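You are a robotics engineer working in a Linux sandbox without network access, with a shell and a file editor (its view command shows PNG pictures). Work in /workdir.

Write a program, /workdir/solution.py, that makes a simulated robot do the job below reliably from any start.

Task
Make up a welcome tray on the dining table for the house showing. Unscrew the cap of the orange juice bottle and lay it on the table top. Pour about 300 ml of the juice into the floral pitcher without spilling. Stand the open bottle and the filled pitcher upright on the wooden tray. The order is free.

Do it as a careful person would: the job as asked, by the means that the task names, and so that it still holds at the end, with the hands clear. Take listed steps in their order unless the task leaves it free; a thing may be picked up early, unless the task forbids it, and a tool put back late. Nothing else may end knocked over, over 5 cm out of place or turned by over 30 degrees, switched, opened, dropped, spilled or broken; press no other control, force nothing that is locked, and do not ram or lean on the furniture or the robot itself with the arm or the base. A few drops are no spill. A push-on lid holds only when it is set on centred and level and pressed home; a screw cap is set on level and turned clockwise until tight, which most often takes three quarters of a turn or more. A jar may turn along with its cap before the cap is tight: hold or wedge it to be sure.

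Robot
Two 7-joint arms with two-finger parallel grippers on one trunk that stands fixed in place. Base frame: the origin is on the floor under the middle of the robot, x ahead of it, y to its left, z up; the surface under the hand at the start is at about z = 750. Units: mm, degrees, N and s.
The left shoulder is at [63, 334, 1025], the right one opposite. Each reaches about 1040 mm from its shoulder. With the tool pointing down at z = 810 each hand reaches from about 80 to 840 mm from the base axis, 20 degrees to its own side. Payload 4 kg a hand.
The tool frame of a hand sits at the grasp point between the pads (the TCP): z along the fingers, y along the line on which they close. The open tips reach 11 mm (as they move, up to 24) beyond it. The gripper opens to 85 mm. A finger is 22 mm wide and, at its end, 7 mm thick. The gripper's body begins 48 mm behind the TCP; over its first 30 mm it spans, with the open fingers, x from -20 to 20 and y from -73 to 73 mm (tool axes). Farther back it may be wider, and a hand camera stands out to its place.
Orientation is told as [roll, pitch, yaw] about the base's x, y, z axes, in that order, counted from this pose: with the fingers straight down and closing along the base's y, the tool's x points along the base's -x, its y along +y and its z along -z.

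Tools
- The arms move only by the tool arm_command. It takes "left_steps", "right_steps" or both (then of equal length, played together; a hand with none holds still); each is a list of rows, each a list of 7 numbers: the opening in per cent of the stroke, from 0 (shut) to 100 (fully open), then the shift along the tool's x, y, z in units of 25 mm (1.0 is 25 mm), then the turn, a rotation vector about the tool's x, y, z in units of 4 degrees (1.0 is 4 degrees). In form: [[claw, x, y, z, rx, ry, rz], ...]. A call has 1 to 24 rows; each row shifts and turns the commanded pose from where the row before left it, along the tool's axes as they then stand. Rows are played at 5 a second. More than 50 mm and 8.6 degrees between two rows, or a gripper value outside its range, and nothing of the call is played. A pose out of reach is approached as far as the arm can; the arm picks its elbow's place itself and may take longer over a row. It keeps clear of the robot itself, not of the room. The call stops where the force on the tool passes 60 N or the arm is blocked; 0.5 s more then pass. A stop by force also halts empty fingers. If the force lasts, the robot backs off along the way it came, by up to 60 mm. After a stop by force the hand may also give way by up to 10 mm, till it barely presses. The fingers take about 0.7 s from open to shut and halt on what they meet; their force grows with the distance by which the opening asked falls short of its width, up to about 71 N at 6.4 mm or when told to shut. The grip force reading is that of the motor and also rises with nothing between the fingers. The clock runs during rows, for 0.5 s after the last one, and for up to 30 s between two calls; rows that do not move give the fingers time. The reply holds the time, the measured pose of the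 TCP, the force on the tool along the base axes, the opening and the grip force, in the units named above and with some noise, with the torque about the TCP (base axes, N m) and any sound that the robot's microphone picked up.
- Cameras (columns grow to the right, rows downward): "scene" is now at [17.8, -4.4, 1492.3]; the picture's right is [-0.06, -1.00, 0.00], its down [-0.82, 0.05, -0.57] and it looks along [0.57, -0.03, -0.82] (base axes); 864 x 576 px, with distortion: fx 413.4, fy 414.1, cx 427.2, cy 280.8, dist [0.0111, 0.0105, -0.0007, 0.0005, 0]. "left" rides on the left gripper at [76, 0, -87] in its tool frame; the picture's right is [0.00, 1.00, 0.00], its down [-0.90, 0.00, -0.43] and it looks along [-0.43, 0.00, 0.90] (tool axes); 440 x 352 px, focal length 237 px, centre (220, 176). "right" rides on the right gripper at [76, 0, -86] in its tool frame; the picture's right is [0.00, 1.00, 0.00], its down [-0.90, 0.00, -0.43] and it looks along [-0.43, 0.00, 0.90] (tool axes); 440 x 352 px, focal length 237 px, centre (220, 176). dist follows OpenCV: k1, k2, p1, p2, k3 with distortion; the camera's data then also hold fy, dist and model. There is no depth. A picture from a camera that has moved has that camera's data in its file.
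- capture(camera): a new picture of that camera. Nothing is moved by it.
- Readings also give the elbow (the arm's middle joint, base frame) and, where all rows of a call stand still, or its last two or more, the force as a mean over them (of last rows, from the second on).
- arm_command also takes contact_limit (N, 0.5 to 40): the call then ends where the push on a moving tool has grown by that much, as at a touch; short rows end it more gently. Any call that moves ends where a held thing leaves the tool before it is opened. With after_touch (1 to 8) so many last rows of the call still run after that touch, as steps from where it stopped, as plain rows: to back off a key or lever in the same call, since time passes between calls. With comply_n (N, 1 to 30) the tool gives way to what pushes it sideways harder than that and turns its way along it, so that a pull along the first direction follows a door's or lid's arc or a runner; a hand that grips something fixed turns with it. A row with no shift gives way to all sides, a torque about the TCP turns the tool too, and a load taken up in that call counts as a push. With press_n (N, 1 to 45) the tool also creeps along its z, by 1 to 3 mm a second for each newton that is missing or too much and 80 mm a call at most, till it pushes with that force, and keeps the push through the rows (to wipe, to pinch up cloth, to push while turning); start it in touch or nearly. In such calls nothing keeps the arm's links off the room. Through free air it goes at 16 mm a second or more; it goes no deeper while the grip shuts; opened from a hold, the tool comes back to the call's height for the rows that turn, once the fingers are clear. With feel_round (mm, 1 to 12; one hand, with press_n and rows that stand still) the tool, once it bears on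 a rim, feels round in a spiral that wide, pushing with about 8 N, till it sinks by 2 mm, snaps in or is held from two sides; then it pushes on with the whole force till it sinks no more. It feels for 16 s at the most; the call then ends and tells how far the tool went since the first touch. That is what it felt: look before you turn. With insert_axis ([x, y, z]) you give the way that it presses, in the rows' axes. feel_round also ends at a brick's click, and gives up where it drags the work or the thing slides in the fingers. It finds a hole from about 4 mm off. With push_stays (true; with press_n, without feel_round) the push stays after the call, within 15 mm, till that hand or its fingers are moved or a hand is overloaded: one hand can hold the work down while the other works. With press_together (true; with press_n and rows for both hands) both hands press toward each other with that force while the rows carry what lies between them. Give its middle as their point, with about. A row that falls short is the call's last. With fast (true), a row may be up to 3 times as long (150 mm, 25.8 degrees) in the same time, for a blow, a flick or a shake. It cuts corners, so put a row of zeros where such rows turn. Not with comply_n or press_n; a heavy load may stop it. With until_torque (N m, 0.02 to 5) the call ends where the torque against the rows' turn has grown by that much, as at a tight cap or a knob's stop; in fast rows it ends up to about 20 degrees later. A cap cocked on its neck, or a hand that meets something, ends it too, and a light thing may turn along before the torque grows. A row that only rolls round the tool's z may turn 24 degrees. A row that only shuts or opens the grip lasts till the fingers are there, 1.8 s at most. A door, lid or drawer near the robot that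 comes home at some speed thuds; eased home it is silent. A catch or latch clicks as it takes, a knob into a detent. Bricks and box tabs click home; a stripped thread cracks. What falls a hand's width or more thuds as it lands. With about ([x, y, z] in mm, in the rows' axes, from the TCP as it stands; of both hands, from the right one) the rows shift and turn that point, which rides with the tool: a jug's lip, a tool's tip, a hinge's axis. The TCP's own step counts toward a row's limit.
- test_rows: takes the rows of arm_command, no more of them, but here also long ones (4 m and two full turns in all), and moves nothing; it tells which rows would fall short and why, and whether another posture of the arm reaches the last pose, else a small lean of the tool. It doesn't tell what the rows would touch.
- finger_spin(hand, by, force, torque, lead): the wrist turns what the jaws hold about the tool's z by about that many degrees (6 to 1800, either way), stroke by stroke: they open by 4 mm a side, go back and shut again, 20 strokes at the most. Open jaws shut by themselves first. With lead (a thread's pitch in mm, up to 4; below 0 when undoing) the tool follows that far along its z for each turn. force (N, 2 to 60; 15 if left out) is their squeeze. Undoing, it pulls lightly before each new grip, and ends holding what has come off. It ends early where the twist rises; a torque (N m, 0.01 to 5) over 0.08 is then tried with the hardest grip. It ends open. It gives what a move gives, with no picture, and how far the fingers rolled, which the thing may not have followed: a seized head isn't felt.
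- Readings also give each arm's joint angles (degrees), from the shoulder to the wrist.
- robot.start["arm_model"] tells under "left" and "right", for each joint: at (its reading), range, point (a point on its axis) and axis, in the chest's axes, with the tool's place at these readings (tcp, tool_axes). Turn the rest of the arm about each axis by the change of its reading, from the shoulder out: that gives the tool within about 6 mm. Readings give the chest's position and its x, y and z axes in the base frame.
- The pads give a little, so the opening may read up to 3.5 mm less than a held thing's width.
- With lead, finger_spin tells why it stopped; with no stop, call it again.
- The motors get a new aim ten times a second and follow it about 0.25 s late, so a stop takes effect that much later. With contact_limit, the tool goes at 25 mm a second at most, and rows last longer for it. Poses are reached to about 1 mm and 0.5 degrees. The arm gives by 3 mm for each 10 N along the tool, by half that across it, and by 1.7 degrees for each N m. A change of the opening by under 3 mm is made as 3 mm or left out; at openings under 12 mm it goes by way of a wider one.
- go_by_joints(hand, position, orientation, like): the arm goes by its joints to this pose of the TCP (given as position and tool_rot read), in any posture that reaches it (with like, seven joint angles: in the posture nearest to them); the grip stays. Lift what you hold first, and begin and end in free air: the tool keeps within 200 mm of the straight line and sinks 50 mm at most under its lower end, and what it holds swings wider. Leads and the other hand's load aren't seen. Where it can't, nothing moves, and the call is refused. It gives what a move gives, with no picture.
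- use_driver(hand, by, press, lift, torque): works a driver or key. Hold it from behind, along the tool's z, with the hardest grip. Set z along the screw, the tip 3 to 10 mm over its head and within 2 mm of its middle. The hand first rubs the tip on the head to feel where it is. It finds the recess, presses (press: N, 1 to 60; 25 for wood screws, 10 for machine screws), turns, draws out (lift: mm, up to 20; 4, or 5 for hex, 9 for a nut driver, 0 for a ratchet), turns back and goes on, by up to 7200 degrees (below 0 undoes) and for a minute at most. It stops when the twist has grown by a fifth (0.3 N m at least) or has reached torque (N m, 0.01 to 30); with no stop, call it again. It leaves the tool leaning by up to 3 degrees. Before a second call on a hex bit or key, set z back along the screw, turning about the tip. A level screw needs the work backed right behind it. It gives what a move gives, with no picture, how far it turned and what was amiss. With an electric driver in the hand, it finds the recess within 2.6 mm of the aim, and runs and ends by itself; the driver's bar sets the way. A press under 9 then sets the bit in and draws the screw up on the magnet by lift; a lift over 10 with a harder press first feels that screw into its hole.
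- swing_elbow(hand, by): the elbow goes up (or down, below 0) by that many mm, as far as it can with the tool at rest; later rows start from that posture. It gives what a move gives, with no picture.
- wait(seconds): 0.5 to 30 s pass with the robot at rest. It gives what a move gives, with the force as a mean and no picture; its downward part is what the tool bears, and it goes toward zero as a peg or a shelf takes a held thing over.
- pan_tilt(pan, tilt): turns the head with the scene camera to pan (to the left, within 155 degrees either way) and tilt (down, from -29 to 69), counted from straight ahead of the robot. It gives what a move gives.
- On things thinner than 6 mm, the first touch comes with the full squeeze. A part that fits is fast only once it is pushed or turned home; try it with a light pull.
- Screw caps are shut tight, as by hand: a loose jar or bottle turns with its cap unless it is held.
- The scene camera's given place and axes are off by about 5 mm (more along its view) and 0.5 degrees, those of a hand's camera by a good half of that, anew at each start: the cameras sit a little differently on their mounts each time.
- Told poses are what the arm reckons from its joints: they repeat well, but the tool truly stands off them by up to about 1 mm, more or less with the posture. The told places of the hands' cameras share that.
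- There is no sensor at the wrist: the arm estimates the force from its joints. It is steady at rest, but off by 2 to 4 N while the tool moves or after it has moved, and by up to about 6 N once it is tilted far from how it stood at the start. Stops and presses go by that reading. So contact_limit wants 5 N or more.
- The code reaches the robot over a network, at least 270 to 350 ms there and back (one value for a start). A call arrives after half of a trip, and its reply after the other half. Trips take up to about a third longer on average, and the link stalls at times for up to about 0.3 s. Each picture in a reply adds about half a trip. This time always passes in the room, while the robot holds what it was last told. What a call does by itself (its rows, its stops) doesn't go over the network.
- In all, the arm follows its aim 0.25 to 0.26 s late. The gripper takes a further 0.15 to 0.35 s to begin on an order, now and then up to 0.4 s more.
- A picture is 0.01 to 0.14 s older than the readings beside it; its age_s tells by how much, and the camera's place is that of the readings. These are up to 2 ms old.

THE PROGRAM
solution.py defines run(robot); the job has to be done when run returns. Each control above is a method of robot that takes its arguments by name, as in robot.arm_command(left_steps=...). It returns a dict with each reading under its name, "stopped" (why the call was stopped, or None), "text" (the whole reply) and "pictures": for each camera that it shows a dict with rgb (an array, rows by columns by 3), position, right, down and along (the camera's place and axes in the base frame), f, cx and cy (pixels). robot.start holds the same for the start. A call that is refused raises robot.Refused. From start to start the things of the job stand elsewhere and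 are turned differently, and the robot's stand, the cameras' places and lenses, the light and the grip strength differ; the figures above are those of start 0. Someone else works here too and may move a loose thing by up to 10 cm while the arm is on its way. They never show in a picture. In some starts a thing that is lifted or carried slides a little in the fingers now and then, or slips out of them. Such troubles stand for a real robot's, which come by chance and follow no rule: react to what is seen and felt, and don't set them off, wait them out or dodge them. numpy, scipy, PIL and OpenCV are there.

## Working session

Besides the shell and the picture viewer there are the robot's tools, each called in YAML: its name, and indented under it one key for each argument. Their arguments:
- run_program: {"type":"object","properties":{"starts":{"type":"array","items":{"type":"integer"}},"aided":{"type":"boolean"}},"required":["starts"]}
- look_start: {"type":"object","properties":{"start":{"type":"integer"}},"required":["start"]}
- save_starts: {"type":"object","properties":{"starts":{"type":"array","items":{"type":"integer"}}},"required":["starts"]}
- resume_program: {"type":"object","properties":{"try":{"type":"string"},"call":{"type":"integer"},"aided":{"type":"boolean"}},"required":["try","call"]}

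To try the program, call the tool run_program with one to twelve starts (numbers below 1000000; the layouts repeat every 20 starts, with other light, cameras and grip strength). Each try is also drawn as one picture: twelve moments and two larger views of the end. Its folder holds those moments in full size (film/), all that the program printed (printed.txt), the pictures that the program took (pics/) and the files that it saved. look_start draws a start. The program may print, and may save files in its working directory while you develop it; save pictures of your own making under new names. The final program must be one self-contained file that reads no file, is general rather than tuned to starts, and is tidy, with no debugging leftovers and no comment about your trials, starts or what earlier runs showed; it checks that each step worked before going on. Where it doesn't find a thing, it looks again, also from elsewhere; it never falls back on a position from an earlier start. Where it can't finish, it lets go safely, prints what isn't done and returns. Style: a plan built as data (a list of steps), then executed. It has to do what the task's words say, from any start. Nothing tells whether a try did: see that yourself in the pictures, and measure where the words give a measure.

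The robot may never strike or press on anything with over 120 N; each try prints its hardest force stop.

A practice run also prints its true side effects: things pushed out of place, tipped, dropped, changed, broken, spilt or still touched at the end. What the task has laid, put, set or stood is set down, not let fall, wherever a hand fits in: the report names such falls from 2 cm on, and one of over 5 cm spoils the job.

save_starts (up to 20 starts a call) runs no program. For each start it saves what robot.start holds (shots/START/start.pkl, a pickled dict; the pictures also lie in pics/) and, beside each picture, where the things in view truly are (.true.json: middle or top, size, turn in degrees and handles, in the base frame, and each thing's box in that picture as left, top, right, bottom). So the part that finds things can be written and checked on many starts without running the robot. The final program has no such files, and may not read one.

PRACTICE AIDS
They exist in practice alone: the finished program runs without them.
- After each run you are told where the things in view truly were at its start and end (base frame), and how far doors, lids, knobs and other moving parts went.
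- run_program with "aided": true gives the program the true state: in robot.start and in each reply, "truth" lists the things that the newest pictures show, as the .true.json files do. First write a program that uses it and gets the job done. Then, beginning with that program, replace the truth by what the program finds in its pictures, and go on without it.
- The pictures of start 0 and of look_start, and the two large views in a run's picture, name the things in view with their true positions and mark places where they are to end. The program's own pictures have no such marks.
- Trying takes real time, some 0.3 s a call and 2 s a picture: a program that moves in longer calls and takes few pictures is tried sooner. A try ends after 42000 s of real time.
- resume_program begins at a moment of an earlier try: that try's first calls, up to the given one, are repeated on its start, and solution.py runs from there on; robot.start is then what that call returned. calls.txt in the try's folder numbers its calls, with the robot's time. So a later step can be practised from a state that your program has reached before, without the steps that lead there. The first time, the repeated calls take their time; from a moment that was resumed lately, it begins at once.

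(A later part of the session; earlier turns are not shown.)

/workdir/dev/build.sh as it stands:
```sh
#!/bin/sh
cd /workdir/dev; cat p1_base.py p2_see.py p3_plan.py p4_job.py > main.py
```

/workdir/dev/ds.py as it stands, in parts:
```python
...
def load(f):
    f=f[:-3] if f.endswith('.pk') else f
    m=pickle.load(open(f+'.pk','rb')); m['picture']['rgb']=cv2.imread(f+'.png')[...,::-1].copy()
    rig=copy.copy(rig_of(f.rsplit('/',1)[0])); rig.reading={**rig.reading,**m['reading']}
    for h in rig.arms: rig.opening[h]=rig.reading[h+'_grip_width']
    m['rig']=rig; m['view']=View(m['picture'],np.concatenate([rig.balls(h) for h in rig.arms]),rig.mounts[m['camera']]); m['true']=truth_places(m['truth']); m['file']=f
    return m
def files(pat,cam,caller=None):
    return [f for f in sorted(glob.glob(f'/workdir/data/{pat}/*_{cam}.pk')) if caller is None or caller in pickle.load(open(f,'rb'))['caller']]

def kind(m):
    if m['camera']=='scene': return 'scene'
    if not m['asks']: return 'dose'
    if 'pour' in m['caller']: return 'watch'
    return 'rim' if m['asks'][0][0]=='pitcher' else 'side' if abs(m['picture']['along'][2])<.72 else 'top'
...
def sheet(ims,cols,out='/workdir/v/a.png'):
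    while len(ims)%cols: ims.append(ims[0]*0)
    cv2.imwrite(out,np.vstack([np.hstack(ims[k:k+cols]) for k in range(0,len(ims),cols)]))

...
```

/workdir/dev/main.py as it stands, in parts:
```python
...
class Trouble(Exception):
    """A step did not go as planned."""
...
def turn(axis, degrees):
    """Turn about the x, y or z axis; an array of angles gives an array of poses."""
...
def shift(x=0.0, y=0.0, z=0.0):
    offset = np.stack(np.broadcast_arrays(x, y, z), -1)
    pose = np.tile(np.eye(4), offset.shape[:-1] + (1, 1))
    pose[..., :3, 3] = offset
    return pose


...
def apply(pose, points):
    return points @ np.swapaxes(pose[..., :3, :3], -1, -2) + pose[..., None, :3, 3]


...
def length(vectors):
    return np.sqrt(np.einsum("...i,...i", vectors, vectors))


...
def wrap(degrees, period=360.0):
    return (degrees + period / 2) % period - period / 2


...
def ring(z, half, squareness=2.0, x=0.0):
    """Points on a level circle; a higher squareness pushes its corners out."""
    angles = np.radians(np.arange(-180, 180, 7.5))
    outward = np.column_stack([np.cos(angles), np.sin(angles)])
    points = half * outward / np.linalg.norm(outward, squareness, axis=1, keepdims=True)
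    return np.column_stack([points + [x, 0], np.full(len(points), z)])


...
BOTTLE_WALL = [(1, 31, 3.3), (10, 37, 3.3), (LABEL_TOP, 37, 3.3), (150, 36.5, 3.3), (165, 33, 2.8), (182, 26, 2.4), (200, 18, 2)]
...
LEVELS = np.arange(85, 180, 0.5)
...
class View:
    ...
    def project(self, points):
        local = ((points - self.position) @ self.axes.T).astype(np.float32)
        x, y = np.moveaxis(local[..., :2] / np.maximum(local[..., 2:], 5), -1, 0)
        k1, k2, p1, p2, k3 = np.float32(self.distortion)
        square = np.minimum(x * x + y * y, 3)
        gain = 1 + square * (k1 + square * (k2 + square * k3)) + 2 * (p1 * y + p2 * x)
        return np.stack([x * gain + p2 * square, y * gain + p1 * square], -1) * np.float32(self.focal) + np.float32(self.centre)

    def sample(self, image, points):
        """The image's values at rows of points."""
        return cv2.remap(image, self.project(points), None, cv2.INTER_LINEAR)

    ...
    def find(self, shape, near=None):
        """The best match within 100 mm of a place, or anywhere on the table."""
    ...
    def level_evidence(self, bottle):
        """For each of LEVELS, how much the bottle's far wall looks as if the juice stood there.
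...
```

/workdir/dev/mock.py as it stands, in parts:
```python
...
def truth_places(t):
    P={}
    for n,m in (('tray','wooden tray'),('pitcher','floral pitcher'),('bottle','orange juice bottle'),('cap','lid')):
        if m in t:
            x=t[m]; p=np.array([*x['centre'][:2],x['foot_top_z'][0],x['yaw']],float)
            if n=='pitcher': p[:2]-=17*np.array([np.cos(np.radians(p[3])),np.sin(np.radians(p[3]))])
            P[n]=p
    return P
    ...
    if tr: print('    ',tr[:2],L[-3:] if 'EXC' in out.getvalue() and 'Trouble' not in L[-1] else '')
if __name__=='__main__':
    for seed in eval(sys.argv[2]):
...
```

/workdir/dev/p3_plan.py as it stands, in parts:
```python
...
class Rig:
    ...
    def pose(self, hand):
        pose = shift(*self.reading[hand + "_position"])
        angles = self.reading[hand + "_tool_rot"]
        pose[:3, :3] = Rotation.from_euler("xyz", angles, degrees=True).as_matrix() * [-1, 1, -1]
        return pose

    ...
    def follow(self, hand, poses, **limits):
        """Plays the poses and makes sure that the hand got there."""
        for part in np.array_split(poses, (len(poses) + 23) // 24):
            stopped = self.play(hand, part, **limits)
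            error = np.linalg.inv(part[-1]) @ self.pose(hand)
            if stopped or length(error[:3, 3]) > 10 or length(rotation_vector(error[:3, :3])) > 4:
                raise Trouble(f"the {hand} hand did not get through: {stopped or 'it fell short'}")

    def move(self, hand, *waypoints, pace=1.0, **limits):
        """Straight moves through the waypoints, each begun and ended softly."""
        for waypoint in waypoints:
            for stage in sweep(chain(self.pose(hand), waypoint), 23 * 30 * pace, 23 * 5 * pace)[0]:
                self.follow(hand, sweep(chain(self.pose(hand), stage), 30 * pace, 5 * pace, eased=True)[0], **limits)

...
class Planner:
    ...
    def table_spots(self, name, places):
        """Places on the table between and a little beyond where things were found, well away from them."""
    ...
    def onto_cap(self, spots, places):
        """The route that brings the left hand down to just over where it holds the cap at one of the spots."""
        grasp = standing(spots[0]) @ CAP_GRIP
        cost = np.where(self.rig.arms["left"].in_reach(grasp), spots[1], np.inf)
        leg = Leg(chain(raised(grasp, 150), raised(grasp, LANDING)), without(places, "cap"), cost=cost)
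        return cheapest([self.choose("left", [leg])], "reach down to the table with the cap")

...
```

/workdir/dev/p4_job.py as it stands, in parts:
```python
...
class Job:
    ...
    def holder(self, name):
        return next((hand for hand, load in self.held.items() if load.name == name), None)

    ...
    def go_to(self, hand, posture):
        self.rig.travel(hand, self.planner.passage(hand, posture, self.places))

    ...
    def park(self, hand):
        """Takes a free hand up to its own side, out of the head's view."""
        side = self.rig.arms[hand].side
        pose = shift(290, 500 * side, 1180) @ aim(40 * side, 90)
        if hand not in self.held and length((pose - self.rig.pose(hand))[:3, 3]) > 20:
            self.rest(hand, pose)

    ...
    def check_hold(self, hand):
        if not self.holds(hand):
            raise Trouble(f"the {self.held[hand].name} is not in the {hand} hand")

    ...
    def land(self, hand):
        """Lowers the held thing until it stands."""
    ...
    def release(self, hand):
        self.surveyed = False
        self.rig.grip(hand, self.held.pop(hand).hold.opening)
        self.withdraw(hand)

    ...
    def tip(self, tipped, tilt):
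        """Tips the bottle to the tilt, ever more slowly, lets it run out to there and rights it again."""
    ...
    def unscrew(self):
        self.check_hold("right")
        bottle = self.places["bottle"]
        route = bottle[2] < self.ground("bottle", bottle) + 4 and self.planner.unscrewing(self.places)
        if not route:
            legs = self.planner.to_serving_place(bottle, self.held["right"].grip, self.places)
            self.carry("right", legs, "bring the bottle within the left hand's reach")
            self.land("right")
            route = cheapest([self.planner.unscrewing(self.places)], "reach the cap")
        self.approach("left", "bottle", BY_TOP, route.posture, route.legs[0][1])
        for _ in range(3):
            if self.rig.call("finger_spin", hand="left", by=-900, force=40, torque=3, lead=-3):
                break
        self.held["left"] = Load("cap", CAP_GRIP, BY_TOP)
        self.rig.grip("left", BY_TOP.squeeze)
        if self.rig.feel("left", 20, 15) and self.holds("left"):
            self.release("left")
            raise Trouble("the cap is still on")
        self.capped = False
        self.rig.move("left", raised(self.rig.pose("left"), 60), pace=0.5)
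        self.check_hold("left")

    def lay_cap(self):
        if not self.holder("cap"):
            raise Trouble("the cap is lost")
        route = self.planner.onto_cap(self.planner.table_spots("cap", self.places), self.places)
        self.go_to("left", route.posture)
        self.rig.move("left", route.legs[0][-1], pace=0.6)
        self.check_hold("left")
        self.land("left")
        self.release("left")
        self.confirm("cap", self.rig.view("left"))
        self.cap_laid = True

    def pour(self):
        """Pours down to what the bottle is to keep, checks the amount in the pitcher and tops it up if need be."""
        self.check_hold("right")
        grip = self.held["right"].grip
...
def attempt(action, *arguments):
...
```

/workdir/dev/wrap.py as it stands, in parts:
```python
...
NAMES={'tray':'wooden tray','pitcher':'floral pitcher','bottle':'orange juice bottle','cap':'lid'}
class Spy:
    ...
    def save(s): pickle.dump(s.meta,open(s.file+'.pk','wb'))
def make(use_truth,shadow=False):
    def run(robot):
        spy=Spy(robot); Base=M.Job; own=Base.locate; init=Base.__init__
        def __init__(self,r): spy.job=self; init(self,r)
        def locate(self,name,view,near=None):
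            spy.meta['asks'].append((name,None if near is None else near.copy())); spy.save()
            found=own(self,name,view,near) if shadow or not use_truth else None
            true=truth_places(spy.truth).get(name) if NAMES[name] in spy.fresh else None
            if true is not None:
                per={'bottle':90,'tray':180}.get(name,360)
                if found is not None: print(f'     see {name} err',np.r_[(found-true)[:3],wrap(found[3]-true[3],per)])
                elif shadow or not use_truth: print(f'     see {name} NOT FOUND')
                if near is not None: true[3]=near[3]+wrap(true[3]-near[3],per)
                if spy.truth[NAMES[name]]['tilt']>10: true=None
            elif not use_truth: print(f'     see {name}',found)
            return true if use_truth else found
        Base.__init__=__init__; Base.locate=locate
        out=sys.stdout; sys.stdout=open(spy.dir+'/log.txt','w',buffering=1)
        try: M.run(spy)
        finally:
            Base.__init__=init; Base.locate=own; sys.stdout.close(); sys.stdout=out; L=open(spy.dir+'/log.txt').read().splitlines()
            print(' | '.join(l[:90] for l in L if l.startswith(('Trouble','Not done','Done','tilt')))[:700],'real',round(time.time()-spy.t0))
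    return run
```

```bash
cd /workdir; python3 - <<'E'
p='/workdir/dev/p4_job.py'; s=open(p).read()
old=s[s.index('    def lay_cap(self):'):s.index('        self.check_hold("left")\n        self.land("left")')]
new='''    def lay_cap(self):
        """Lays the cap down; where the right arm is in the way, it leaves the bottle standing for that time."""
        def reach_table():
            route = self.planner.onto_cap(self.planner.table_spots("cap", self.places), self.places)
            self.go_to("left", route.posture)
            self.rig.move("left", route.legs[0][-1], pace=0.6)

        if not self.holder("cap"):
            raise Trouble("the cap is lost")
        if not attempt(reach_table):
            self.check_hold("left")
            self.release("right")
            self.park("right")
            reach_table()
'''
s=s.replace(old,new)
open(p,'w').write(s)
p='/workdir/dev/wrap.py'; s=open(p).read()
s=s.replace("def make(use_truth,shadow=False):","class Dry(Exception): pass\ndef make(use_truth,shadow=False,dry=False):")
old=s[s.index("            found=own(self,name,view,near) if"):s.index("            return true if use_truth else found")]
new='''            found=own(self,name,view,near) if shadow or not use_truth else None; sc=spy.score
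            true=truth_places(spy.truth).get(name) if NAMES[name] in spy.fresh else None
            if true is not None:
                per={'bottle':90,'tray':180}.get(name,360)
                if found is not None: print(f'     see {name} {sc} err',np.r_[(found-true)[:3],wrap(found[3]-true[3],per)])
                elif shadow or not use_truth: print(f'     see {name} {sc} NOT FOUND')
                if near is not None: true[3]=near[3]+wrap(true[3]-near[3],per)
                if spy.truth[NAMES[name]]['tilt']>10: true=None
            elif not use_truth: print(f'     see {name} {sc}',found)
'''
s=s.replace(old,new)
s=s.replace("        Base.__init__=__init__; Base.locate=locate\n","""        Base.__init__=__init__; Base.locate=locate; spy.score=''
        V=M.View; find=V.find; jb=V.juice_in_bottle; jp=V.juice_in_pitcher; tip=Base.tip
        def find2(self,shape,near=None):
            r=find(self,shape,near); spy.score=f"{'near' if near is not None else 'glob'} {r.score:.2f} {r.shown:.2f}"; return r
        def jb2(self,B):
            e=self.level_evidence(B); L=LEVELS[e.argmax()]; far=np.abs(LEVELS-L)>4; r=jb(self,B); spy.meta['bottle']=B; spy.save()
            print(f'level {L} {e.max():.2f} next {LEVELS[far][e[far].argmax()]} {e[far].max():.2f} ml {r:.0f}'); return r
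        def jp2(self,p):
            r=jp(self,p); spy.meta['pitcher']=p; spy.save()
            if dry: return 300.
            print(f'juice {r:.0f}'); return r
        def tip2(self,tipped,tilt):
            print(f'tilt {tilt:.1f}')
            if not dry: return tip(self,tipped,tilt)
            self.rig.follow('right',tipped(np.arange(0,46,3.))); self.rig.follow('right',tipped(np.arange(45,-1,-3.)))
        V.find=find2; V.juice_in_bottle=jb2; V.juice_in_pitcher=jp2; Base.tip=tip2
""")
s=s.replace("Base.__init__=init; Base.locate=own;","Base.__init__=init; Base.locate=own; V.find=find; V.juice_in_bottle=jb; V.juice_in_pitcher=jp; Base.tip=tip;")
s=s.replace("('Trouble','Not done','Done','tilt')","('Trouble','Not done','Done','level','juice')")
open(p,'w').write(s)
E
dev/build.sh; python3 dev/mock.py "[12]" "[3]" | cut -c1-200; cat solution.py; cat > solution.py <<'E'
import sys; sys.path.insert(0,'/workdir/dev')
import wrap
run=wrap.make(False,dry=True)
E
```

```text
12 3 Done, with about 300 m t=253 calls=112 cpu=4 res=10 d=198 room=122,120 l2.9/0.2s r5.3/0.1s l1.8/0.3s l-/0.0s r9.8/0.1s r4.1/0.3s l1.2/0.1s r1.6/0.1s l0.7/0.1s l0.1/0.0s r2.4/0.2s l0.1/0.0s l-/0.2
     ['Trouble: there is no free way to reach down to the table with the cap'] 
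import sys; sys.path.insert(0,'/workdir/dev')
import wrap
run=wrap.make(True)
```

run_program:
  starts: [110,111,112,113,114,115,116,117,118,119,100,103]
  aided: true

```text
start 110: the program ran to its end; ended at 252 s after 97 calls; force stops 0; side effects: none; picture: runs/011_start110/film.png
truly, at the start (base frame, mm): orange juice bottle middle [395.0, -128.0, 866.0], turned 178.0 degrees; dining table top top [620.0, -40.0, 750.0], turned 90.0 degrees; floral pitcher middle [432.0, -335.0, 843.0], turned -174.0 degrees; wooden tray middle [421.0, 261.0, 781.0], turned -69.0 degrees; lid middle [395.0, -128.0, 979.0], turned 177.0 degrees
truly, at the end (base frame, mm): orange juice bottle middle [484.0, 134.0, 875.0], turned 170.0 degrees; dining table top top [620.0, -40.0, 750.0], turned 90.0 degrees; floral pitcher middle [383.0, 337.0, 852.0], turned -174.0 degrees; wooden tray middle [421.0, 261.0, 781.0], turned -69.0 degrees
level 111.0 1.19 next 167.0 0.72 ml 533 | Done, with about 300 ml in the pitcher. real 386

start 111: the program ran to its end; ended at 316 s after 137 calls; force stops 0; side effects: none; picture: runs/011_start111/film.png
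truly, at the start (base frame, mm): orange juice bottle middle [388.0, -67.0, 866.0], turned -25.0 degrees; dining table top top [670.0, 10.0, 750.0], turned 90.0 degrees; floral pitcher middle [605.0, -245.0, 843.0], turned -77.0 degrees; wooden tray middle [650.0, 250.0, 781.0], turned 0.0 degrees; lid middle [388.0, -67.0, 979.0], turned -25.0 degrees
truly, at the end (base frame, mm): orange juice bottle middle [747.0, 185.0, 875.0], turned -30.0 degrees; dining table top top [670.0, 10.0, 750.0], turned 90.0 degrees; floral pitcher middle [574.0, 250.0, 852.0], turned -62.0 degrees; wooden tray middle [650.0, 250.0, 781.0], turned 0.0 degrees
Trouble: the pitcher has been moved | level 148.5 0.64 next 170.5 0.52 ml 713 | Done, with about 300 ml in the pitcher. real 577

start 112: the program ran to its end; ended at 281 s after 119 calls; force stops 0; side effects: none; picture: runs/011_start112/film.png
truly, at the start (base frame, mm): orange juice bottle middle [484.0, -215.0, 866.0], turned 14.0 degrees; dining table top top [670.0, -40.0, 750.0], turned 90.0 degrees; floral pitcher middle [624.0, -117.0, 843.0], turned -92.0 degrees; wooden tray middle [650.0, 200.0, 781.0], turned 0.0 degrees; lid middle [484.0, -215.0, 979.0], turned 14.0 degrees
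truly, at the end (base frame, mm): orange juice bottle middle [536.0, 164.0, 875.0], turned 22.0 degrees; dining table top top [670.0, -40.0, 750.0], turned 90.0 degrees; floral pitcher middle [736.0, 171.0, 852.0], turned -98.0 degrees; wooden tray middle [650.0, 200.0, 781.0], turned 0.0 degrees
level 118.5 1.36 next 168.0 0.88 ml 569 | Trouble: go_by_joints was refused: it found no way there; nothing moved | Done, with about 300 ml in the pitcher. real 419

start 113: the program ran to its end; ended at 252 s after 97 calls; force stops 0; side effects: none; picture: runs/011_start113/film.png
truly, at the start (base frame, mm): orange juice bottle middle [319.0, -151.0, 866.0], turned -3.0 degrees; dining table top top [670.0, 10.0, 750.0], turned 90.0 degrees; floral pitcher middle [666.0, -100.0, 843.0], turned 0.0 degrees; wooden tray middle [630.0, 374.0, 781.0], turned -178.0 degrees; lid middle [319.0, -151.0, 979.0], turned -3.0 degrees
truly, at the end (base frame, mm): orange juice bottle middle [716.0, 292.0, 875.0], turned -28.0 degrees; dining table top top [670.0, 10.0, 750.0], turned 90.0 degrees; floral pitcher middle [569.0, 411.0, 852.0], turned 3.0 degrees; wooden tray middle [630.0, 374.0, 781.0], turned -178.0 degrees
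level 113.0 1.30 next 108.5 0.83 ml 542 | Done, with about 300 ml in the pitcher. real 397

start 114: the program ran to its end; ended at 299 s after 121 calls; force stops 0; side effects: none; picture: runs/011_start114/film.png
truly, at the start (base frame, mm): orange juice bottle middle [374.0, -218.0, 866.0], turned -146.0 degrees; dining table top top [670.0, -40.0, 750.0], turned 90.0 degrees; floral pitcher middle [559.0, -314.0, 843.0], turned -53.0 degrees; wooden tray middle [650.0, 200.0, 781.0], turned 0.0 degrees; lid middle [374.0, -218.0, 979.0], turned -147.0 degrees
truly, at the end (base frame, mm): orange juice bottle middle [758.0, 202.0, 875.0], turned 148.0 degrees; dining table top top [670.0, -40.0, 750.0], turned 90.0 degrees; floral pitcher middle [564.0, 234.0, 852.0], turned -55.0 degrees; wooden tray middle [650.0, 200.0, 781.0], turned 0.0 degrees
level 129.0 1.04 next 134.5 0.89 ml 619 | Done, with about 300 ml in the pitcher. real 520

start 115: the program ran to its end; ended at 245 s after 97 calls; force stops 0; side effects: none; picture: runs/011_start115/film.png
truly, at the start (base frame, mm): orange juice bottle middle [437.0, -21.0, 866.0], turned 168.0 degrees; dining table top top [670.0, -40.0, 750.0], turned 90.0 degrees; floral pitcher middle [608.0, -144.0, 843.0], turned 92.0 degrees; wooden tray middle [650.0, 200.0, 781.0], turned 0.0 degrees; lid middle [437.0, -21.0, 979.0], turned 168.0 degrees
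truly, at the end (base frame, mm): orange juice bottle middle [529.0, 151.0, 875.0], turned 169.0 degrees; dining table top top [670.0, -40.0, 750.0], turned 90.0 degrees; floral pitcher middle [731.0, 178.0, 852.0], turned 90.0 degrees; wooden tray middle [650.0, 200.0, 781.0], turned 0.0 degrees
level 128.5 0.94 next 157.5 0.79 ml 617 | Done, with about 300 ml in the pitcher. real 374

start 116: the program ran to its end; ended at 387 s after 168 calls; force stops 0; side effects: none; picture: runs/011_start116/film.png
truly, at the start (base frame, mm): orange juice bottle middle [373.0, -188.0, 866.0], turned -107.0 degrees; dining table top top [620.0, -90.0, 750.0], turned 90.0 degrees; floral pitcher middle [565.0, -290.0, 843.0], turned 88.0 degrees; wooden tray middle [600.0, 150.0, 781.0], turned 0.0 degrees; lid middle [373.0, -188.0, 979.0], turned -107.0 degrees
truly, at the end (base frame, mm): orange juice bottle middle [505.0, 126.0, 875.0], turned -164.0 degrees; dining table top top [620.0, -90.0, 750.0], turned 90.0 degrees; floral pitcher middle [684.0, 141.0, 852.0], turned 137.0 degrees; wooden tray middle [600.0, 150.0, 781.0], turned 0.0 degrees
level 149.0 1.42 next 178.5 0.33 ml 715 | Trouble: there is no free way for the left arm | Trouble: go_by_joints was refused: it found no way there; nothing moved | Trouble: go_by_joints was refused: it found no way there; nothing moved | Trouble: go_by_joints was refused: it found no way there; nothing moved | Done, with about 300 ml in the pitcher. real 586

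start 117: the program ran to its end; ended at 297 s after 123 calls; force stops 0; side effects: none; picture: runs/011_start117/film.png
truly, at the start (base frame, mm): orange juice bottle middle [313.0, 24.0, 866.0], turned -13.0 degrees; dining table top top [670.0, -40.0, 750.0], turned 90.0 degrees; floral pitcher middle [423.0, -153.0, 843.0], turned 42.0 degrees; wooden tray middle [590.0, 365.0, 781.0], turned -13.0 degrees; lid middle [313.0, 24.0, 979.0], turned -13.0 degrees
truly, at the end (base frame, mm): orange juice bottle middle [478.0, 404.0, 875.0], turned -14.0 degrees; dining table top top [670.0, -40.0, 750.0], turned 90.0 degrees; floral pitcher middle [677.0, 332.0, 852.0], turned 36.0 degrees; wooden tray middle [590.0, 365.0, 781.0], turned -13.0 degrees
level 131.0 1.17 next 99.5 0.94 ml 629 | Done, with about 300 ml in the pitcher. real 502

start 118: the program ran to its end; ended at 290 s after 107 calls; force stops 0; side effects: none; picture: runs/011_start118/film.png
truly, at the start (base frame, mm): orange juice bottle middle [492.0, -149.0, 866.0], turned -44.0 degrees; dining table top top [670.0, -40.0, 750.0], turned 90.0 degrees; floral pitcher middle [666.0, -150.0, 843.0], turned 0.0 degrees; wooden tray middle [650.0, 200.0, 781.0], turned 0.0 degrees; lid middle [492.0, -149.0, 979.0], turned -44.0 degrees
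truly, at the end (base frame, mm): orange juice bottle middle [504.0, 188.0, 875.0], turned 22.0 degrees; dining table top top [670.0, -40.0, 750.0], turned 90.0 degrees; floral pitcher middle [744.0, 201.0, 852.0], turned 22.0 degrees; wooden tray middle [650.0, 200.0, 781.0], turned 0.0 degrees
level 141.0 1.13 next 168.5 0.61 ml 677 | Done, with about 300 ml in the pitcher. real 459

start 119: the program ran to its end; ended at 288 s after 120 calls; force stops 0; side effects: none; picture: runs/011_start119/film.png
truly, at the start (base frame, mm): orange juice bottle middle [357.0, -5.0, 866.0], turned 148.0 degrees; dining table top top [670.0, 10.0, 750.0], turned 90.0 degrees; floral pitcher middle [584.0, -234.0, 843.0], turned -45.0 degrees; wooden tray middle [593.0, 376.0, 781.0], turned -173.0 degrees; lid middle [357.0, -5.0, 979.0], turned 148.0 degrees
truly, at the end (base frame, mm): orange juice bottle middle [483.0, 326.0, 875.0], turned 92.0 degrees; dining table top top [670.0, 10.0, 750.0], turned 90.0 degrees; floral pitcher middle [694.0, 330.0, 852.0], turned -45.0 degrees; wooden tray middle [593.0, 376.0, 781.0], turned -173.0 degrees
level 140.5 1.07 next 157.5 0.61 ml 674 | Done, with about 300 ml in the pitcher. real 488

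start 100: the program ran to its end; ended at 330 s after 129 calls; force stops 0; side effects: none; picture: runs/011_start100/film.png
truly, at the start (base frame, mm): orange juice bottle middle [301.0, -303.0, 866.0], turned 178.0 degrees; dining table top top [670.0, -90.0, 750.0], turned 90.0 degrees; floral pitcher middle [495.0, -317.0, 843.0], turned -105.0 degrees; wooden tray middle [545.0, 298.0, 781.0], turned -9.0 degrees; lid middle [301.0, -303.0, 979.0], turned 178.0 degrees
truly, at the end (base frame, mm): orange juice bottle middle [444.0, 297.0, 875.0], turned 174.0 degrees; dining table top top [670.0, -90.0, 750.0], turned 90.0 degrees; floral pitcher middle [637.0, 271.0, 852.0], turned -105.0 degrees; wooden tray middle [545.0, 298.0, 781.0], turned -9.0 degrees
level 154.0 0.86 next 166.0 0.83 ml 788 | Trouble: go_by_joints was refused: it found no way there; nothing moved | Done, with about 300 ml in the pitcher. real 555

start 103: the program ran to its end; ended at 299 s after 122 calls; force stops 0; side effects: none; picture: runs/011_start103/film.png
truly, at the start (base frame, mm): orange juice bottle middle [340.0, -86.0, 866.0], turned -14.0 degrees; dining table top top [620.0, -40.0, 750.0], turned 90.0 degrees; floral pitcher middle [489.0, -307.0, 843.0], turned -104.0 degrees; wooden tray middle [468.0, 279.0, 781.0], turned -90.0 degrees; lid middle [340.0, -86.0, 979.0], turned -14.0 degrees
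truly, at the end (base frame, mm): orange juice bottle middle [425.0, 136.0, 875.0], turned 27.0 degrees; dining table top top [620.0, -40.0, 750.0], turned 90.0 degrees; floral pitcher middle [495.0, 368.0, 852.0], turned -97.0 degrees; wooden tray middle [468.0, 279.0, 781.0], turned -90.0 degrees
level 132.5 0.95 next 155.0 0.84 ml 636 | Done, with about 300 ml in the pitcher. real 499
```

```bash
cd /workdir; grep -H "MOVED" data/011*/log.txt | sed 's/F=\[[^]]*\] T=\[[^]]*\]//' | cut -c1-200; grep -H "NOT FOUND" data/011*/log.txt; cat > dev/st.py <<'E'
import re,sys,glob,numpy as np
np.set_printoptions(precision=2,suppress=True,linewidth=170)
R={}
for f in sorted(glob.glob(f'/workdir/data/{sys.argv[1]}/log.txt')):
    for l in open(f):
        if l.startswith('Next'): step=l[6:].split()[0]
        m=re.match(r'\s+(\d+) capture (\w+)',l)
        if m: cam=m[2]; n=m[1]
        m=re.match(r'\s+see (\w+) (\w+) (\S+) (\S+) err \[(.*)\]',l)
        if m:
            e=np.array(m[5].split(),float); R.setdefault((cam if cam=='scene' else 'hand',step,m[1],m[2]),[]).append((float(m[3]),float(m[4]),np.hypot(*e[:2]),abs(e[3]),f.split('/')[-2][4:]+':'+n))
for k,v in sorted(R.items()):
    a=np.array([x[:4] for x in v]); print(k,len(v),'score min/med',a[:,0].min(),np.median(a[:,0]).round(2),v[a[:,0].argmin()][4],'err med/max',np.median(a[:,2]).round(1),a[:,2].max().round(1),v[a[:,2].argmax()][4],'yaw',a[:,3].max())
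E
python3 dev/st.py "011*"; for s in 112 116 100; do grep -B3 -A3 "Trouble" data/011_start$s/log.txt | sed 's/F=\[[^]]*\] T=\[[^]]*\]//' | cut -c1-130; echo; done
```

```text
data/011_start111/log.txt:  13 t=38 arm_co l p=[ 527 -212  978] w=47.2/0  MOVED pitcher [ 605. -245.  843.  -77.    0.] -> [ 644. -292.  843.  -75.    0.]
data/011_start112/log.txt:     see tray near 0.33 0.18 NOT FOUND
data/011_start113/log.txt:     see tray near 0.39 0.33 NOT FOUND
data/011_start116/log.txt:     see tray near 0.36 0.34 NOT FOUND
data/011_start118/log.txt:     see tray near 0.30 0.15 NOT FOUND
('hand', 'lay', 'cap', 'near') 12 score min/med 0.76 0.86 start110:68 err med/max 1.3 2.3 start103:94 yaw 165.8
('hand', 'pour', 'pitcher', 'near') 12 score min/med 0.53 0.8 start116:149 err med/max 1.2 2.0 start118:85 yaw 0.8
('hand', 'stand', 'pitcher', 'near') 51 score min/med 0.51 0.62 start110:15 err med/max 1.6 3.8 start116:11 yaw 2.3
('hand', 'take', 'bottle', 'near') 90 score min/med 0.45 0.61 start110:40 err med/max 1.6 4.7 start114:59 yaw 10.4
('hand', 'unscrew', 'bottle', 'near') 48 score min/med 0.59 0.64 start100:60 err med/max 1.7 2.9 start114:70 yaw 10.2
('scene', 'find', 'bottle', 'glob') 12 score min/med 0.71 0.8 start114:5 err med/max 8.1 14.9 start115:6 yaw 2.9
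('scene', 'find', 'bottle', 'near') 35 score min/med 0.54 0.76 start114:121 err med/max 8.7 19.4 start116:53 yaw 6.2
('scene', 'find', 'pitcher', 'glob') 12 score min/med 0.67 0.7 start116:5 err med/max 7.8 15.1 start115:6 yaw 1.8
('scene', 'find', 'pitcher', 'near') 45 score min/med 0.49 0.68 start116:142 err med/max 11.9 23.4 start116:122 yaw 7.3
('scene', 'find', 'tray', 'glob') 12 score min/med 0.8 0.83 start111:6 err med/max 11.1 20.7 start116:5 yaw 1.4
('scene', 'find', 'tray', 'near') 45 score min/med 0.52 0.73 start118:79 err med/max 11.0 21.2 start116:29 yaw 1.4
('scene', 'lay', 'tray', 'near') 8 score min/med 0.44 0.51 start114:85 err med/max 11.3 19.4 start115:62 yaw 1.0
('scene', 'stand', 'tray', 'near') 24 score min/med 0.48 0.66 start118:95 err med/max 11.0 22.5 start116:22 yaw 1.4
('scene', 'take', 'tray', 'near') 6 score min/med 0.67 0.7 start103:48 err med/max 10.7 22.2 start116:45 yaw 1.4
('scene', 'unscrew', 'tray', 'near') 3 score min/med 0.5 0.65 start118:52 err med/max 8.6 13.5 start100:52 yaw 0.5
  62 t=151 arm_co l p=[ 548  222 1092] w=40.6/61  held cap off=[ 1.5 -0.2 -0.3] tilt=1
Next: lay the cap on the table
  63 t=156 go_by_ l p=[ 512  211 1277] w=40.6/61  held cap off=[ 1.5 -0.4  0. ] tilt=31
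Trouble: go_by_joints was refused: it found no way there; nothing moved
  65 t=158 arm_co r p=[548 214 860] w=85.0/0 
  66 t=160 arm_co r p=[556 161 871] w=85.0/0 
  67 t=162 arm_co r p=[565 108 883] w=85.0/0 

  81 t=186 arm_co l p=[ 518  139 1031] w=40.4/66  held cap off=[ 0.5 -0.2  1.1] tilt=0
  82 t=188 arm_co l p=[ 519  139 1091] w=40.4/65  held cap off=[0.9 0.1 1.2] tilt=0
Next: lay the cap on the table
Trouble: there is no free way for the left arm
  83 t=190 arm_co r p=[519 131 859] w=85.2/0 
  84 t=192 arm_co r p=[531  78 871] w=85.2/0 
  85 t=194 arm_co r p=[543  25 882] w=85.2/0 
  86 t=199 go_by_ r p=[ 482 -208 1004] w=85.2/0 
  87 t=204 go_by_ r p=[ 290 -500 1180] w=85.2/0 
  88 t=211 go_by_ l p=[ 645  142 1320] w=40.4/66  held cap off=[ 1.2 -0.3  0.5] tilt=48
Trouble: go_by_joints was refused: it found no way there; nothing moved
Next: find the tray, the pitcher and the bottle
  90 t=213 pan_ti r p=[ 290 -500 1180] w=85.2/0 
  91 capture scene
--
  102 t=235 arm_co r p=[521 135 859] w=85.2/0 
  103 t=237 arm_co r p=[521 134 860] w=66.8/26  held bottle off=[ 2.2  0.4 -1. ] tilt=0
Next: lay the cap on the table
Trouble: go_by_joints was refused: it found no way there; nothing moved
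  105 t=240 arm_co r p=[520 134 859] w=85.2/0 
  106 t=241 arm_co r p=[531  82 871] w=85.2/0 
  107 t=243 arm_co r p=[541  29 882] w=85.2/0 
--
  136 t=309 arm_co r p=[537 121 942] w=66.8/29  held bottle off=[ 2.9  0.1 -1.2] tilt=1
  137 t=310 arm_co r p=[552 107 950] w=66.8/28  held bottle off=[ 2.5 -0.3 -1. ] tilt=0
  138 t=314 go_by_ l p=[ 719  466 1348] w=68.0/0 
Trouble: go_by_joints was refused: it found no way there; nothing moved
Next: find the tray, the pitcher and the bottle
  140 t=319 go_by_ l p=[ 290  500 1180] w=68.0/0 
  141 t=320 pan_ti r p=[552 107 950] w=66.8/28  held bottle off=[ 2.1 -0.5 -1. ] tilt=0

Next: lay the cap on the table
  68 t=185 go_by_ l p=[ 591  -16 1173] w=40.1/56  held cap off=[-0.4  0.7 -0.3] tilt=25
  69 t=189 go_by_ l p=[ 724   45 1338] w=40.1/56  held cap off=[-0.5  0.2 -0.4] tilt=52
Trouble: go_by_joints was refused: it found no way there; nothing moved
  71 t=191 arm_co r p=[419 -14 850] w=85.1/0 
  72 t=193 arm_co r p=[422 -68 861] w=85.1/0 
  73 t=195 arm_co r p=[ 425 -122  873] w=85.1/0 
```

```bash
cd /workdir; grep -n "" runs/011_start112/calls.txt | sed -n 62,66p | cut -c1-400; sed -n 100,135p data/011_start116/log.txt | grep -v "see\|capture" | sed 's/F=\[[^]]*\] T=\[[^]]*\]//' | cut -c1-130 | head -0; grep -A14 "^  10[789] " data/011_start116/log.txt | grep "go_by" | cut -c1-60; cat > dev/t14.py <<'E'
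from ds import *
ims=[]
for f in files(sys.argv[1],'right'):
    m=pickle.load(open(f,'rb'))
    if 'bottle' not in m: continue
    m=load(f); v=m['view']; B=m['bottle']; e=v.level_evidence(B); L=LEVELS[e.argmax()]
    im=m['picture']['rgb'][...,::-1].copy(); z=2
    im=cv2.resize(im,None,fx=z,fy=z,interpolation=cv2.INTER_CUBIC)
    heights,halves,sq=np.transpose(BOTTLE_WALL)
    r=ring(L,np.interp(L,heights,halves)-.7,np.interp(L,heights,sq)); r=r[r[:,0]>22]*[1,.95,1]
    for p in (v.project(apply(B,r))+.5)*z: cv2.circle(im,tuple(int(x) for x in p),2,(0,255,0),-1)
    im=im[0:420,230:650]; cv2.putText(im,f"{f.split('start')[-1][:3]} {L} {e.max():.2f}",(2,14),0,0.5,(0,0,255),1); ims.append(im)
sheet(ims,4)
E
cd dev; python3 t14.py "011*"
```

```text
62:62 151.1 s arm_command
63:63 156.3 s go_by_joints
64:64 158.2 s arm_command
65:65 159.9 s arm_command
66:66 161.6 s arm_command
  108 t=248 go_by_ r p=[ 492 -215  974] w=85.2/0 F=[-0.6 -0.
  109 t=252 go_by_ r p=[ 290 -500 1180] w=85.2/0 F=[1.6 0.3 
  110 t=256 go_by_ l p=[ 534   86 1335] w=40.4/65 F=[-1.5  0
  111 t=259 go_by_ l p=[ 525  -56 1134] w=40.4/66 F=[ 0.3  0
  112 t=262 go_by_ l p=[ 440 -139  924] w=40.4/66 F=[-0.1 -0
  119 t=277 go_by_ l p=[ 476  187 1151] w=68.0/0 F=[-0.6  0.
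  120 t=280 go_by_ l p=[ 290  500 1180] w=68.0/0 F=[1.4 0.3 
```

View /workdir/v/a.png

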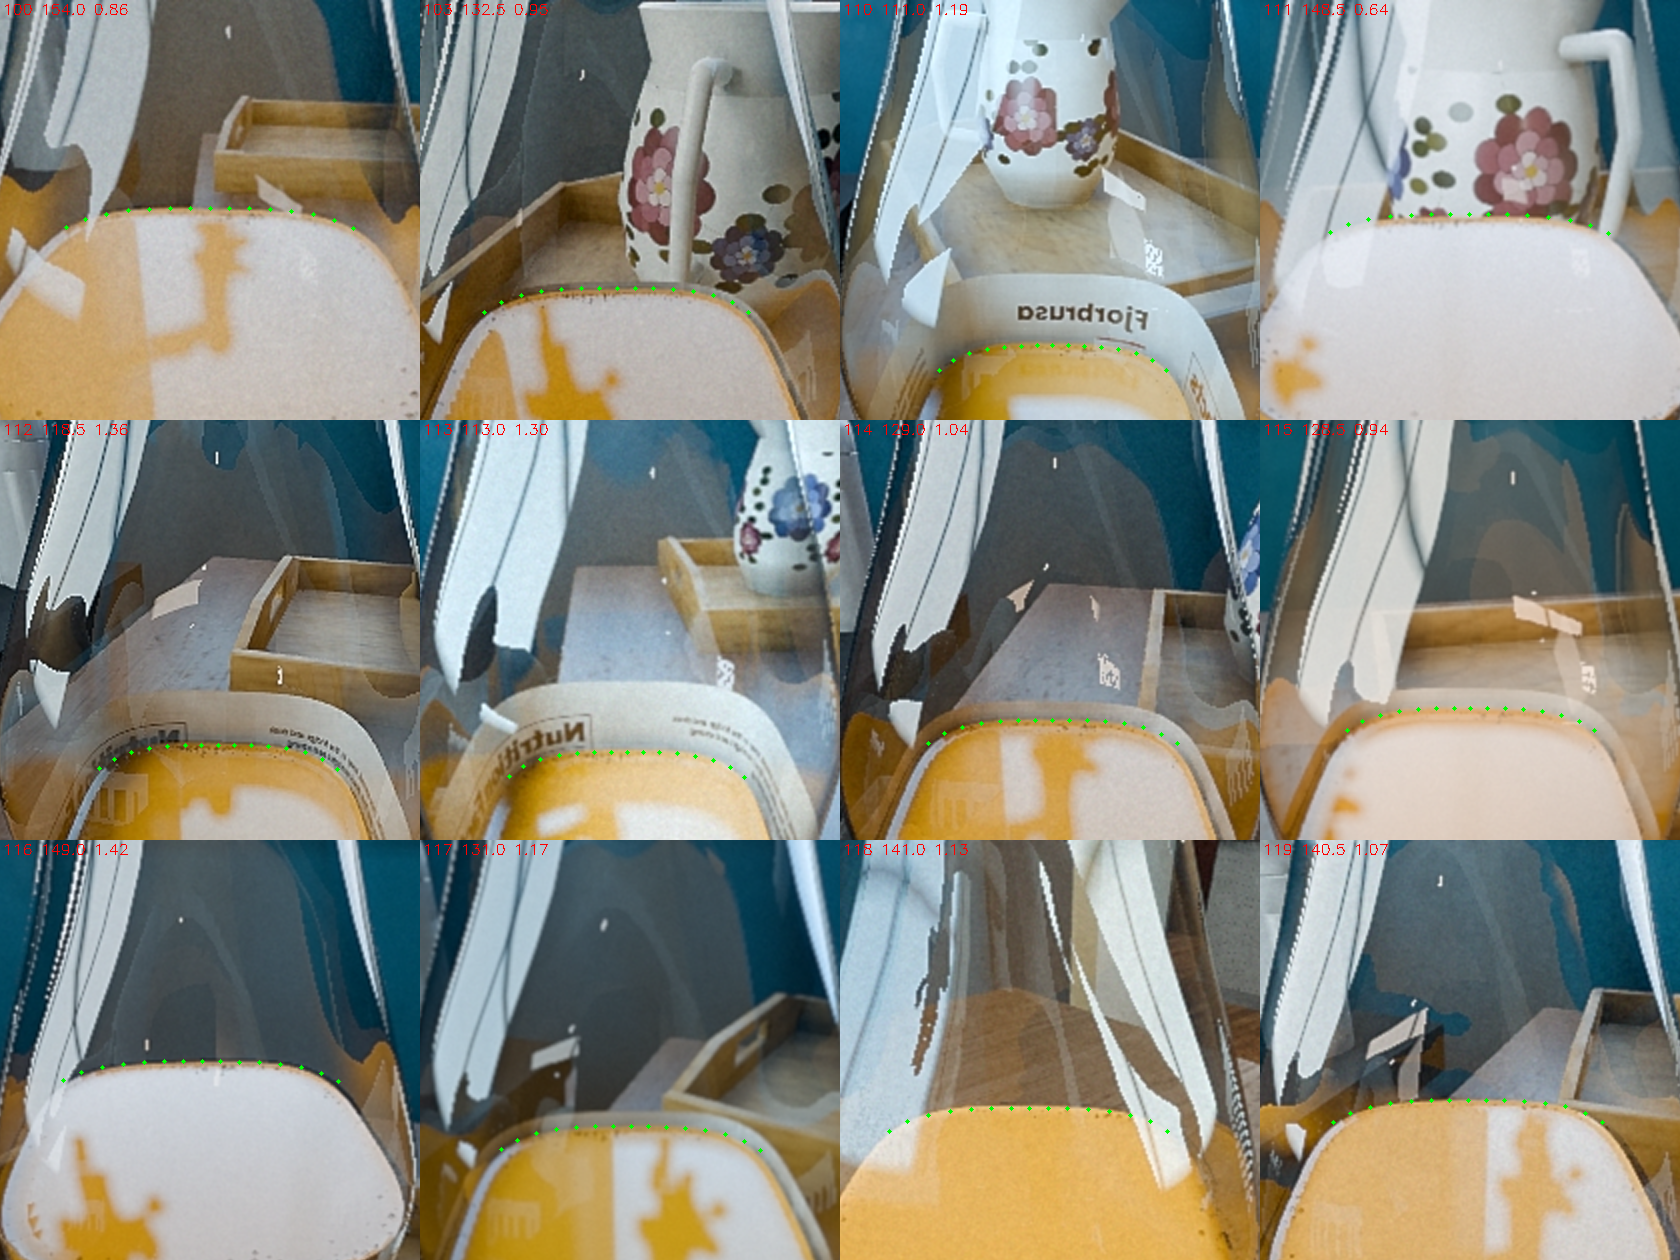

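```bash
cd /workdir/dev; cat > lv2.py <<'E'
from ds import *
@functools.cache
def samples():
    out=[]
    for d in sorted(glob.glob('/workdir/data/0*')):
        for f in files(d.split('/')[-1],'right'):
            m=pickle.load(open(f,'rb'))
            if 'bottle' in m: B=m['bottle']
            elif kind(m)=='dose' and '/01' in f[:18] and '010_' in f: m=load(f); B=m['rig'].pose('right')@np.linalg.inv(m['held']['right'][1])
            else: continue
            m=load(f); out.append((d.split('/')[-1].replace('start',''),m['view'],B,m)); break
    return out
def arcs_of(levels):
    heights,halves,sq=np.transpose(BOTTLE_WALL)
    a=np.stack([ring(z,np.interp(z,heights,halves)-.7,np.interp(z,heights,sq)) for z in levels]); return a[:,a[0,:,0]>22]*[1,.95,1]
if __name__=='__main__':
    ims=[]; Z=np.arange(180,85,-.25); A=arcs_of(Z); n=A.shape[1]
    t=np.linspace(0,n-1,70); A=np.stack([A[:,int(min(k,n-1.001))]*(1-(k-int(min(k,n-1.001))))+A[:,int(min(k,n-1.001))+1]*(k-int(min(k,n-1.001))) for k in t],1)
    for name,v,B,m in samples()[-int(sys.argv[1]):]:
        im=v.sample(m['picture']['rgb'][...,::-1].copy(),apply(B,A)); im=np.hstack([im,im[...,[2,2,2]],im[:,:6]*0]); cv2.putText(im,name,(2,12),0,0.4,(0,0,255),1); ims.append(im)
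    sheet(ims,10)
E
python3 lv2.py 20
```

```text
(no output)
```

View /workdir/v/a.png

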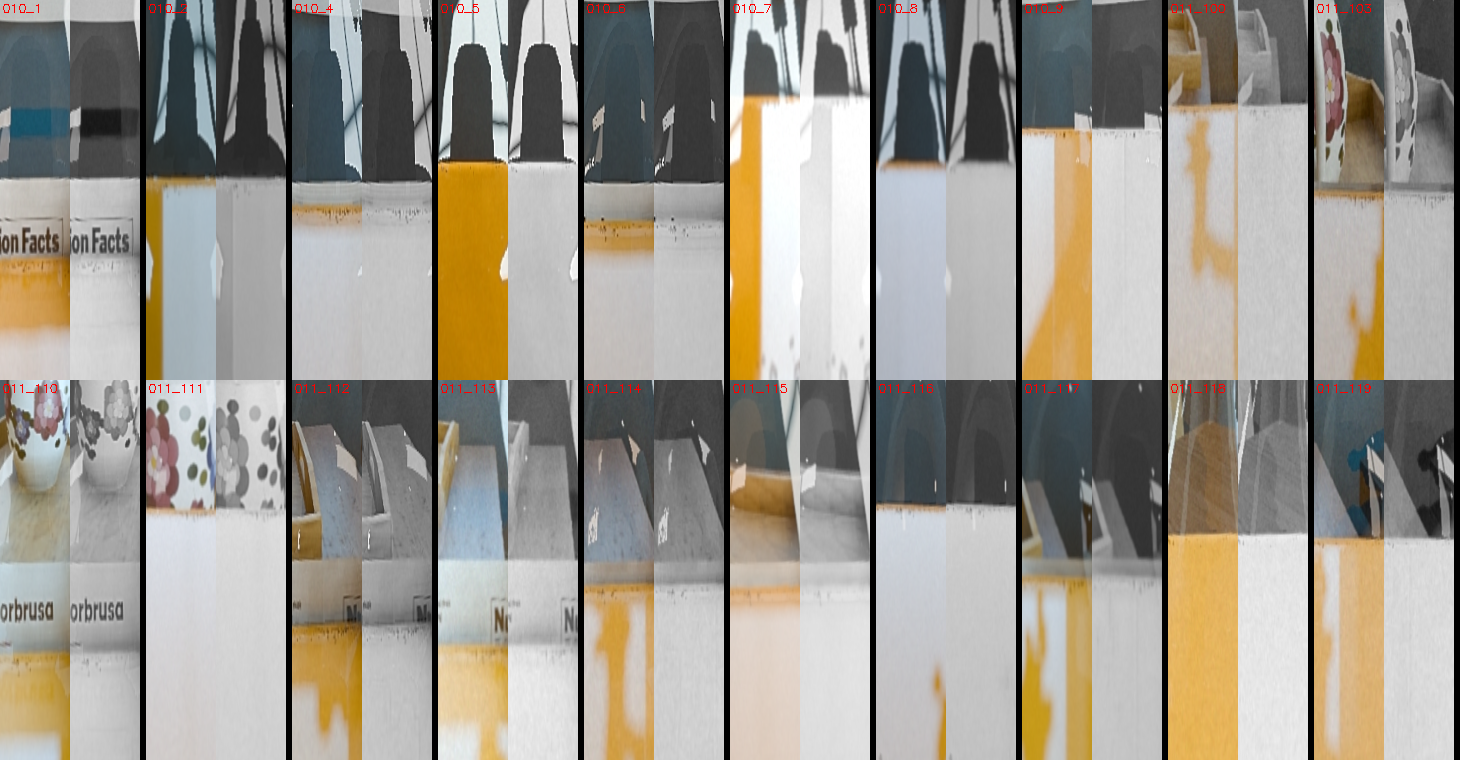

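```bash
cd /workdir/dev; cat > lv3.py <<'E'
from lv2 import *
S=samples(); A=arcs_of(LEVELS)
truth={n:LEVELS[v.level_evidence(B).argmax()] for n,v,B,m in S}
def ev(v,B,w_edge=1,w_pen=1,lo=.1,hi=.3,k=.4,mm=6,dn=.9,up=1.6,sharp=False):
    logs=v.logs
    below=v.sample(logs,apply(B,A-[0,0,dn])); step=below-v.sample(logs,apply(B,A+[0,0,up]))
    orange,edge=np.tanh((step[...,0]-step[...,2])/k).mean(1),np.tanh(length(step)/.7).mean(1)
    red=below[...,0]; off=np.interp(np.median(red[:20],0)-red,[lo,hi],[0,1]).mean(1)
    return orange+w_edge*np.interp(np.maximum(LEVELS,LABEL_TOP),LEVELS,edge)-w_pen*np.cumsum(off)*.5/mm
rng=np.random.default_rng(0); P=[np.eye(4)]+[shift(*rng.uniform(-1.5,1.5,2),0)@turn('z',rng.uniform(-2.5,2.5)) for _ in range(6)]
def test(show=False,**kw):
    M=[];E=[]
    for n,v,B,m in S:
        near=np.abs(LEVELS-truth[n])<=3.5; mm=[]
        for p in P:
            e=ev(v,B@p,**kw); mm.append(e[near].max()-e[~near].max())
        e=ev(v,B,**kw); M.append(min(mm)); E.append(LEVELS[e.argmax()]-truth[n])
        if show: print(n,truth[n],round(e.max(),2),LEVELS[~near][e[~near].argmax()],round(e[~near].max(),2),round(min(mm),2))
    print(kw,np.sort(M)[:6].round(2).tolist(),np.mean(E).round(2))
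if __name__=='__main__':
    test(w_pen=0); test()
    for we in (0,.3,.6):
        for k in (.25,.4,.7): test(w_edge=we,k=k)
    for lo,hi in((.05,.2),(.08,.25),(.15,.35)):
        for mm in (3,6,12): test(w_edge=.3,lo=lo,hi=hi,mm=mm)
E
python3 lv3.py
```

```text
{'w_pen': 0} [-0.15, -0.12, -0.02, -0.01, 0.01, 0.15] 0.0
{} [0.04, 0.1, 0.15, 0.18, 0.2, 0.25] -0.1
{'w_edge': 0, 'k': 0.25} [-0.17, 0.05, 0.11, 0.14, 0.15, 0.2] -1.88
{'w_edge': 0, 'k': 0.4} [-0.11, 0.04, 0.1, 0.11, 0.15, 0.18] -1.85
{'w_edge': 0, 'k': 0.7} [-0.07, -0.07, -0.03, 0.05, 0.07, 0.11] -1.85
{'w_edge': 0.3, 'k': 0.25} [0.04, 0.05, 0.11, 0.15, 0.2, 0.21] -0.05
{'w_edge': 0.3, 'k': 0.4} [0.04, 0.06, 0.1, 0.15, 0.18, 0.2] -0.05
{'w_edge': 0.3, 'k': 0.7} [-0.07, -0.03, 0.05, 0.08, 0.11, 0.15] -0.1
{'w_edge': 0.6, 'k': 0.25} [0.05, 0.11, 0.15, 0.2, 0.21, 0.21] -0.05
{'w_edge': 0.6, 'k': 0.4} [0.04, 0.1, 0.15, 0.18, 0.2, 0.21] -0.08
{'w_edge': 0.6, 'k': 0.7} [-0.07, -0.03, 0.05, 0.11, 0.15, 0.16] -0.1
{'w_edge': 0.3, 'lo': 0.05, 'hi': 0.2, 'mm': 3} [-1.02, -0.77, -0.71, -0.1, -0.04, -0.01] -6.28
{'w_edge': 0.3, 'lo': 0.05, 'hi': 0.2, 'mm': 6} [-0.15, -0.11, -0.01, 0.03, 0.09, 0.09] -0.12
{'w_edge': 0.3, 'lo': 0.05, 'hi': 0.2, 'mm': 12} [0.06, 0.14, 0.14, 0.15, 0.16, 0.22] -0.02
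{'w_edge': 0.3, 'lo': 0.08, 'hi': 0.25, 'mm': 3} [-0.77, -0.48, -0.41, 0.02, 0.04, 0.06] -4.7
{'w_edge': 0.3, 'lo': 0.08, 'hi': 0.25, 'mm': 6} [-0.03, 0.02, 0.05, 0.13, 0.15, 0.17] -0.1
{'w_edge': 0.3, 'lo': 0.08, 'hi': 0.25, 'mm': 12} [0.07, 0.16, 0.17, 0.19, 0.19, 0.23] 0.02
{'w_edge': 0.3, 'lo': 0.15, 'hi': 0.35, 'mm': 3} [-0.26, -0.15, 0.05, 0.06, 0.16, 0.18] -1.58
{'w_edge': 0.3, 'lo': 0.15, 'hi': 0.35, 'mm': 6} [0.07, 0.12, 0.12, 0.17, 0.21, 0.23] 0.02
{'w_edge': 0.3, 'lo': 0.15, 'hi': 0.35, 'mm': 12} [0.08, 0.18, 0.19, 0.22, 0.22, 0.26] 0.02
```

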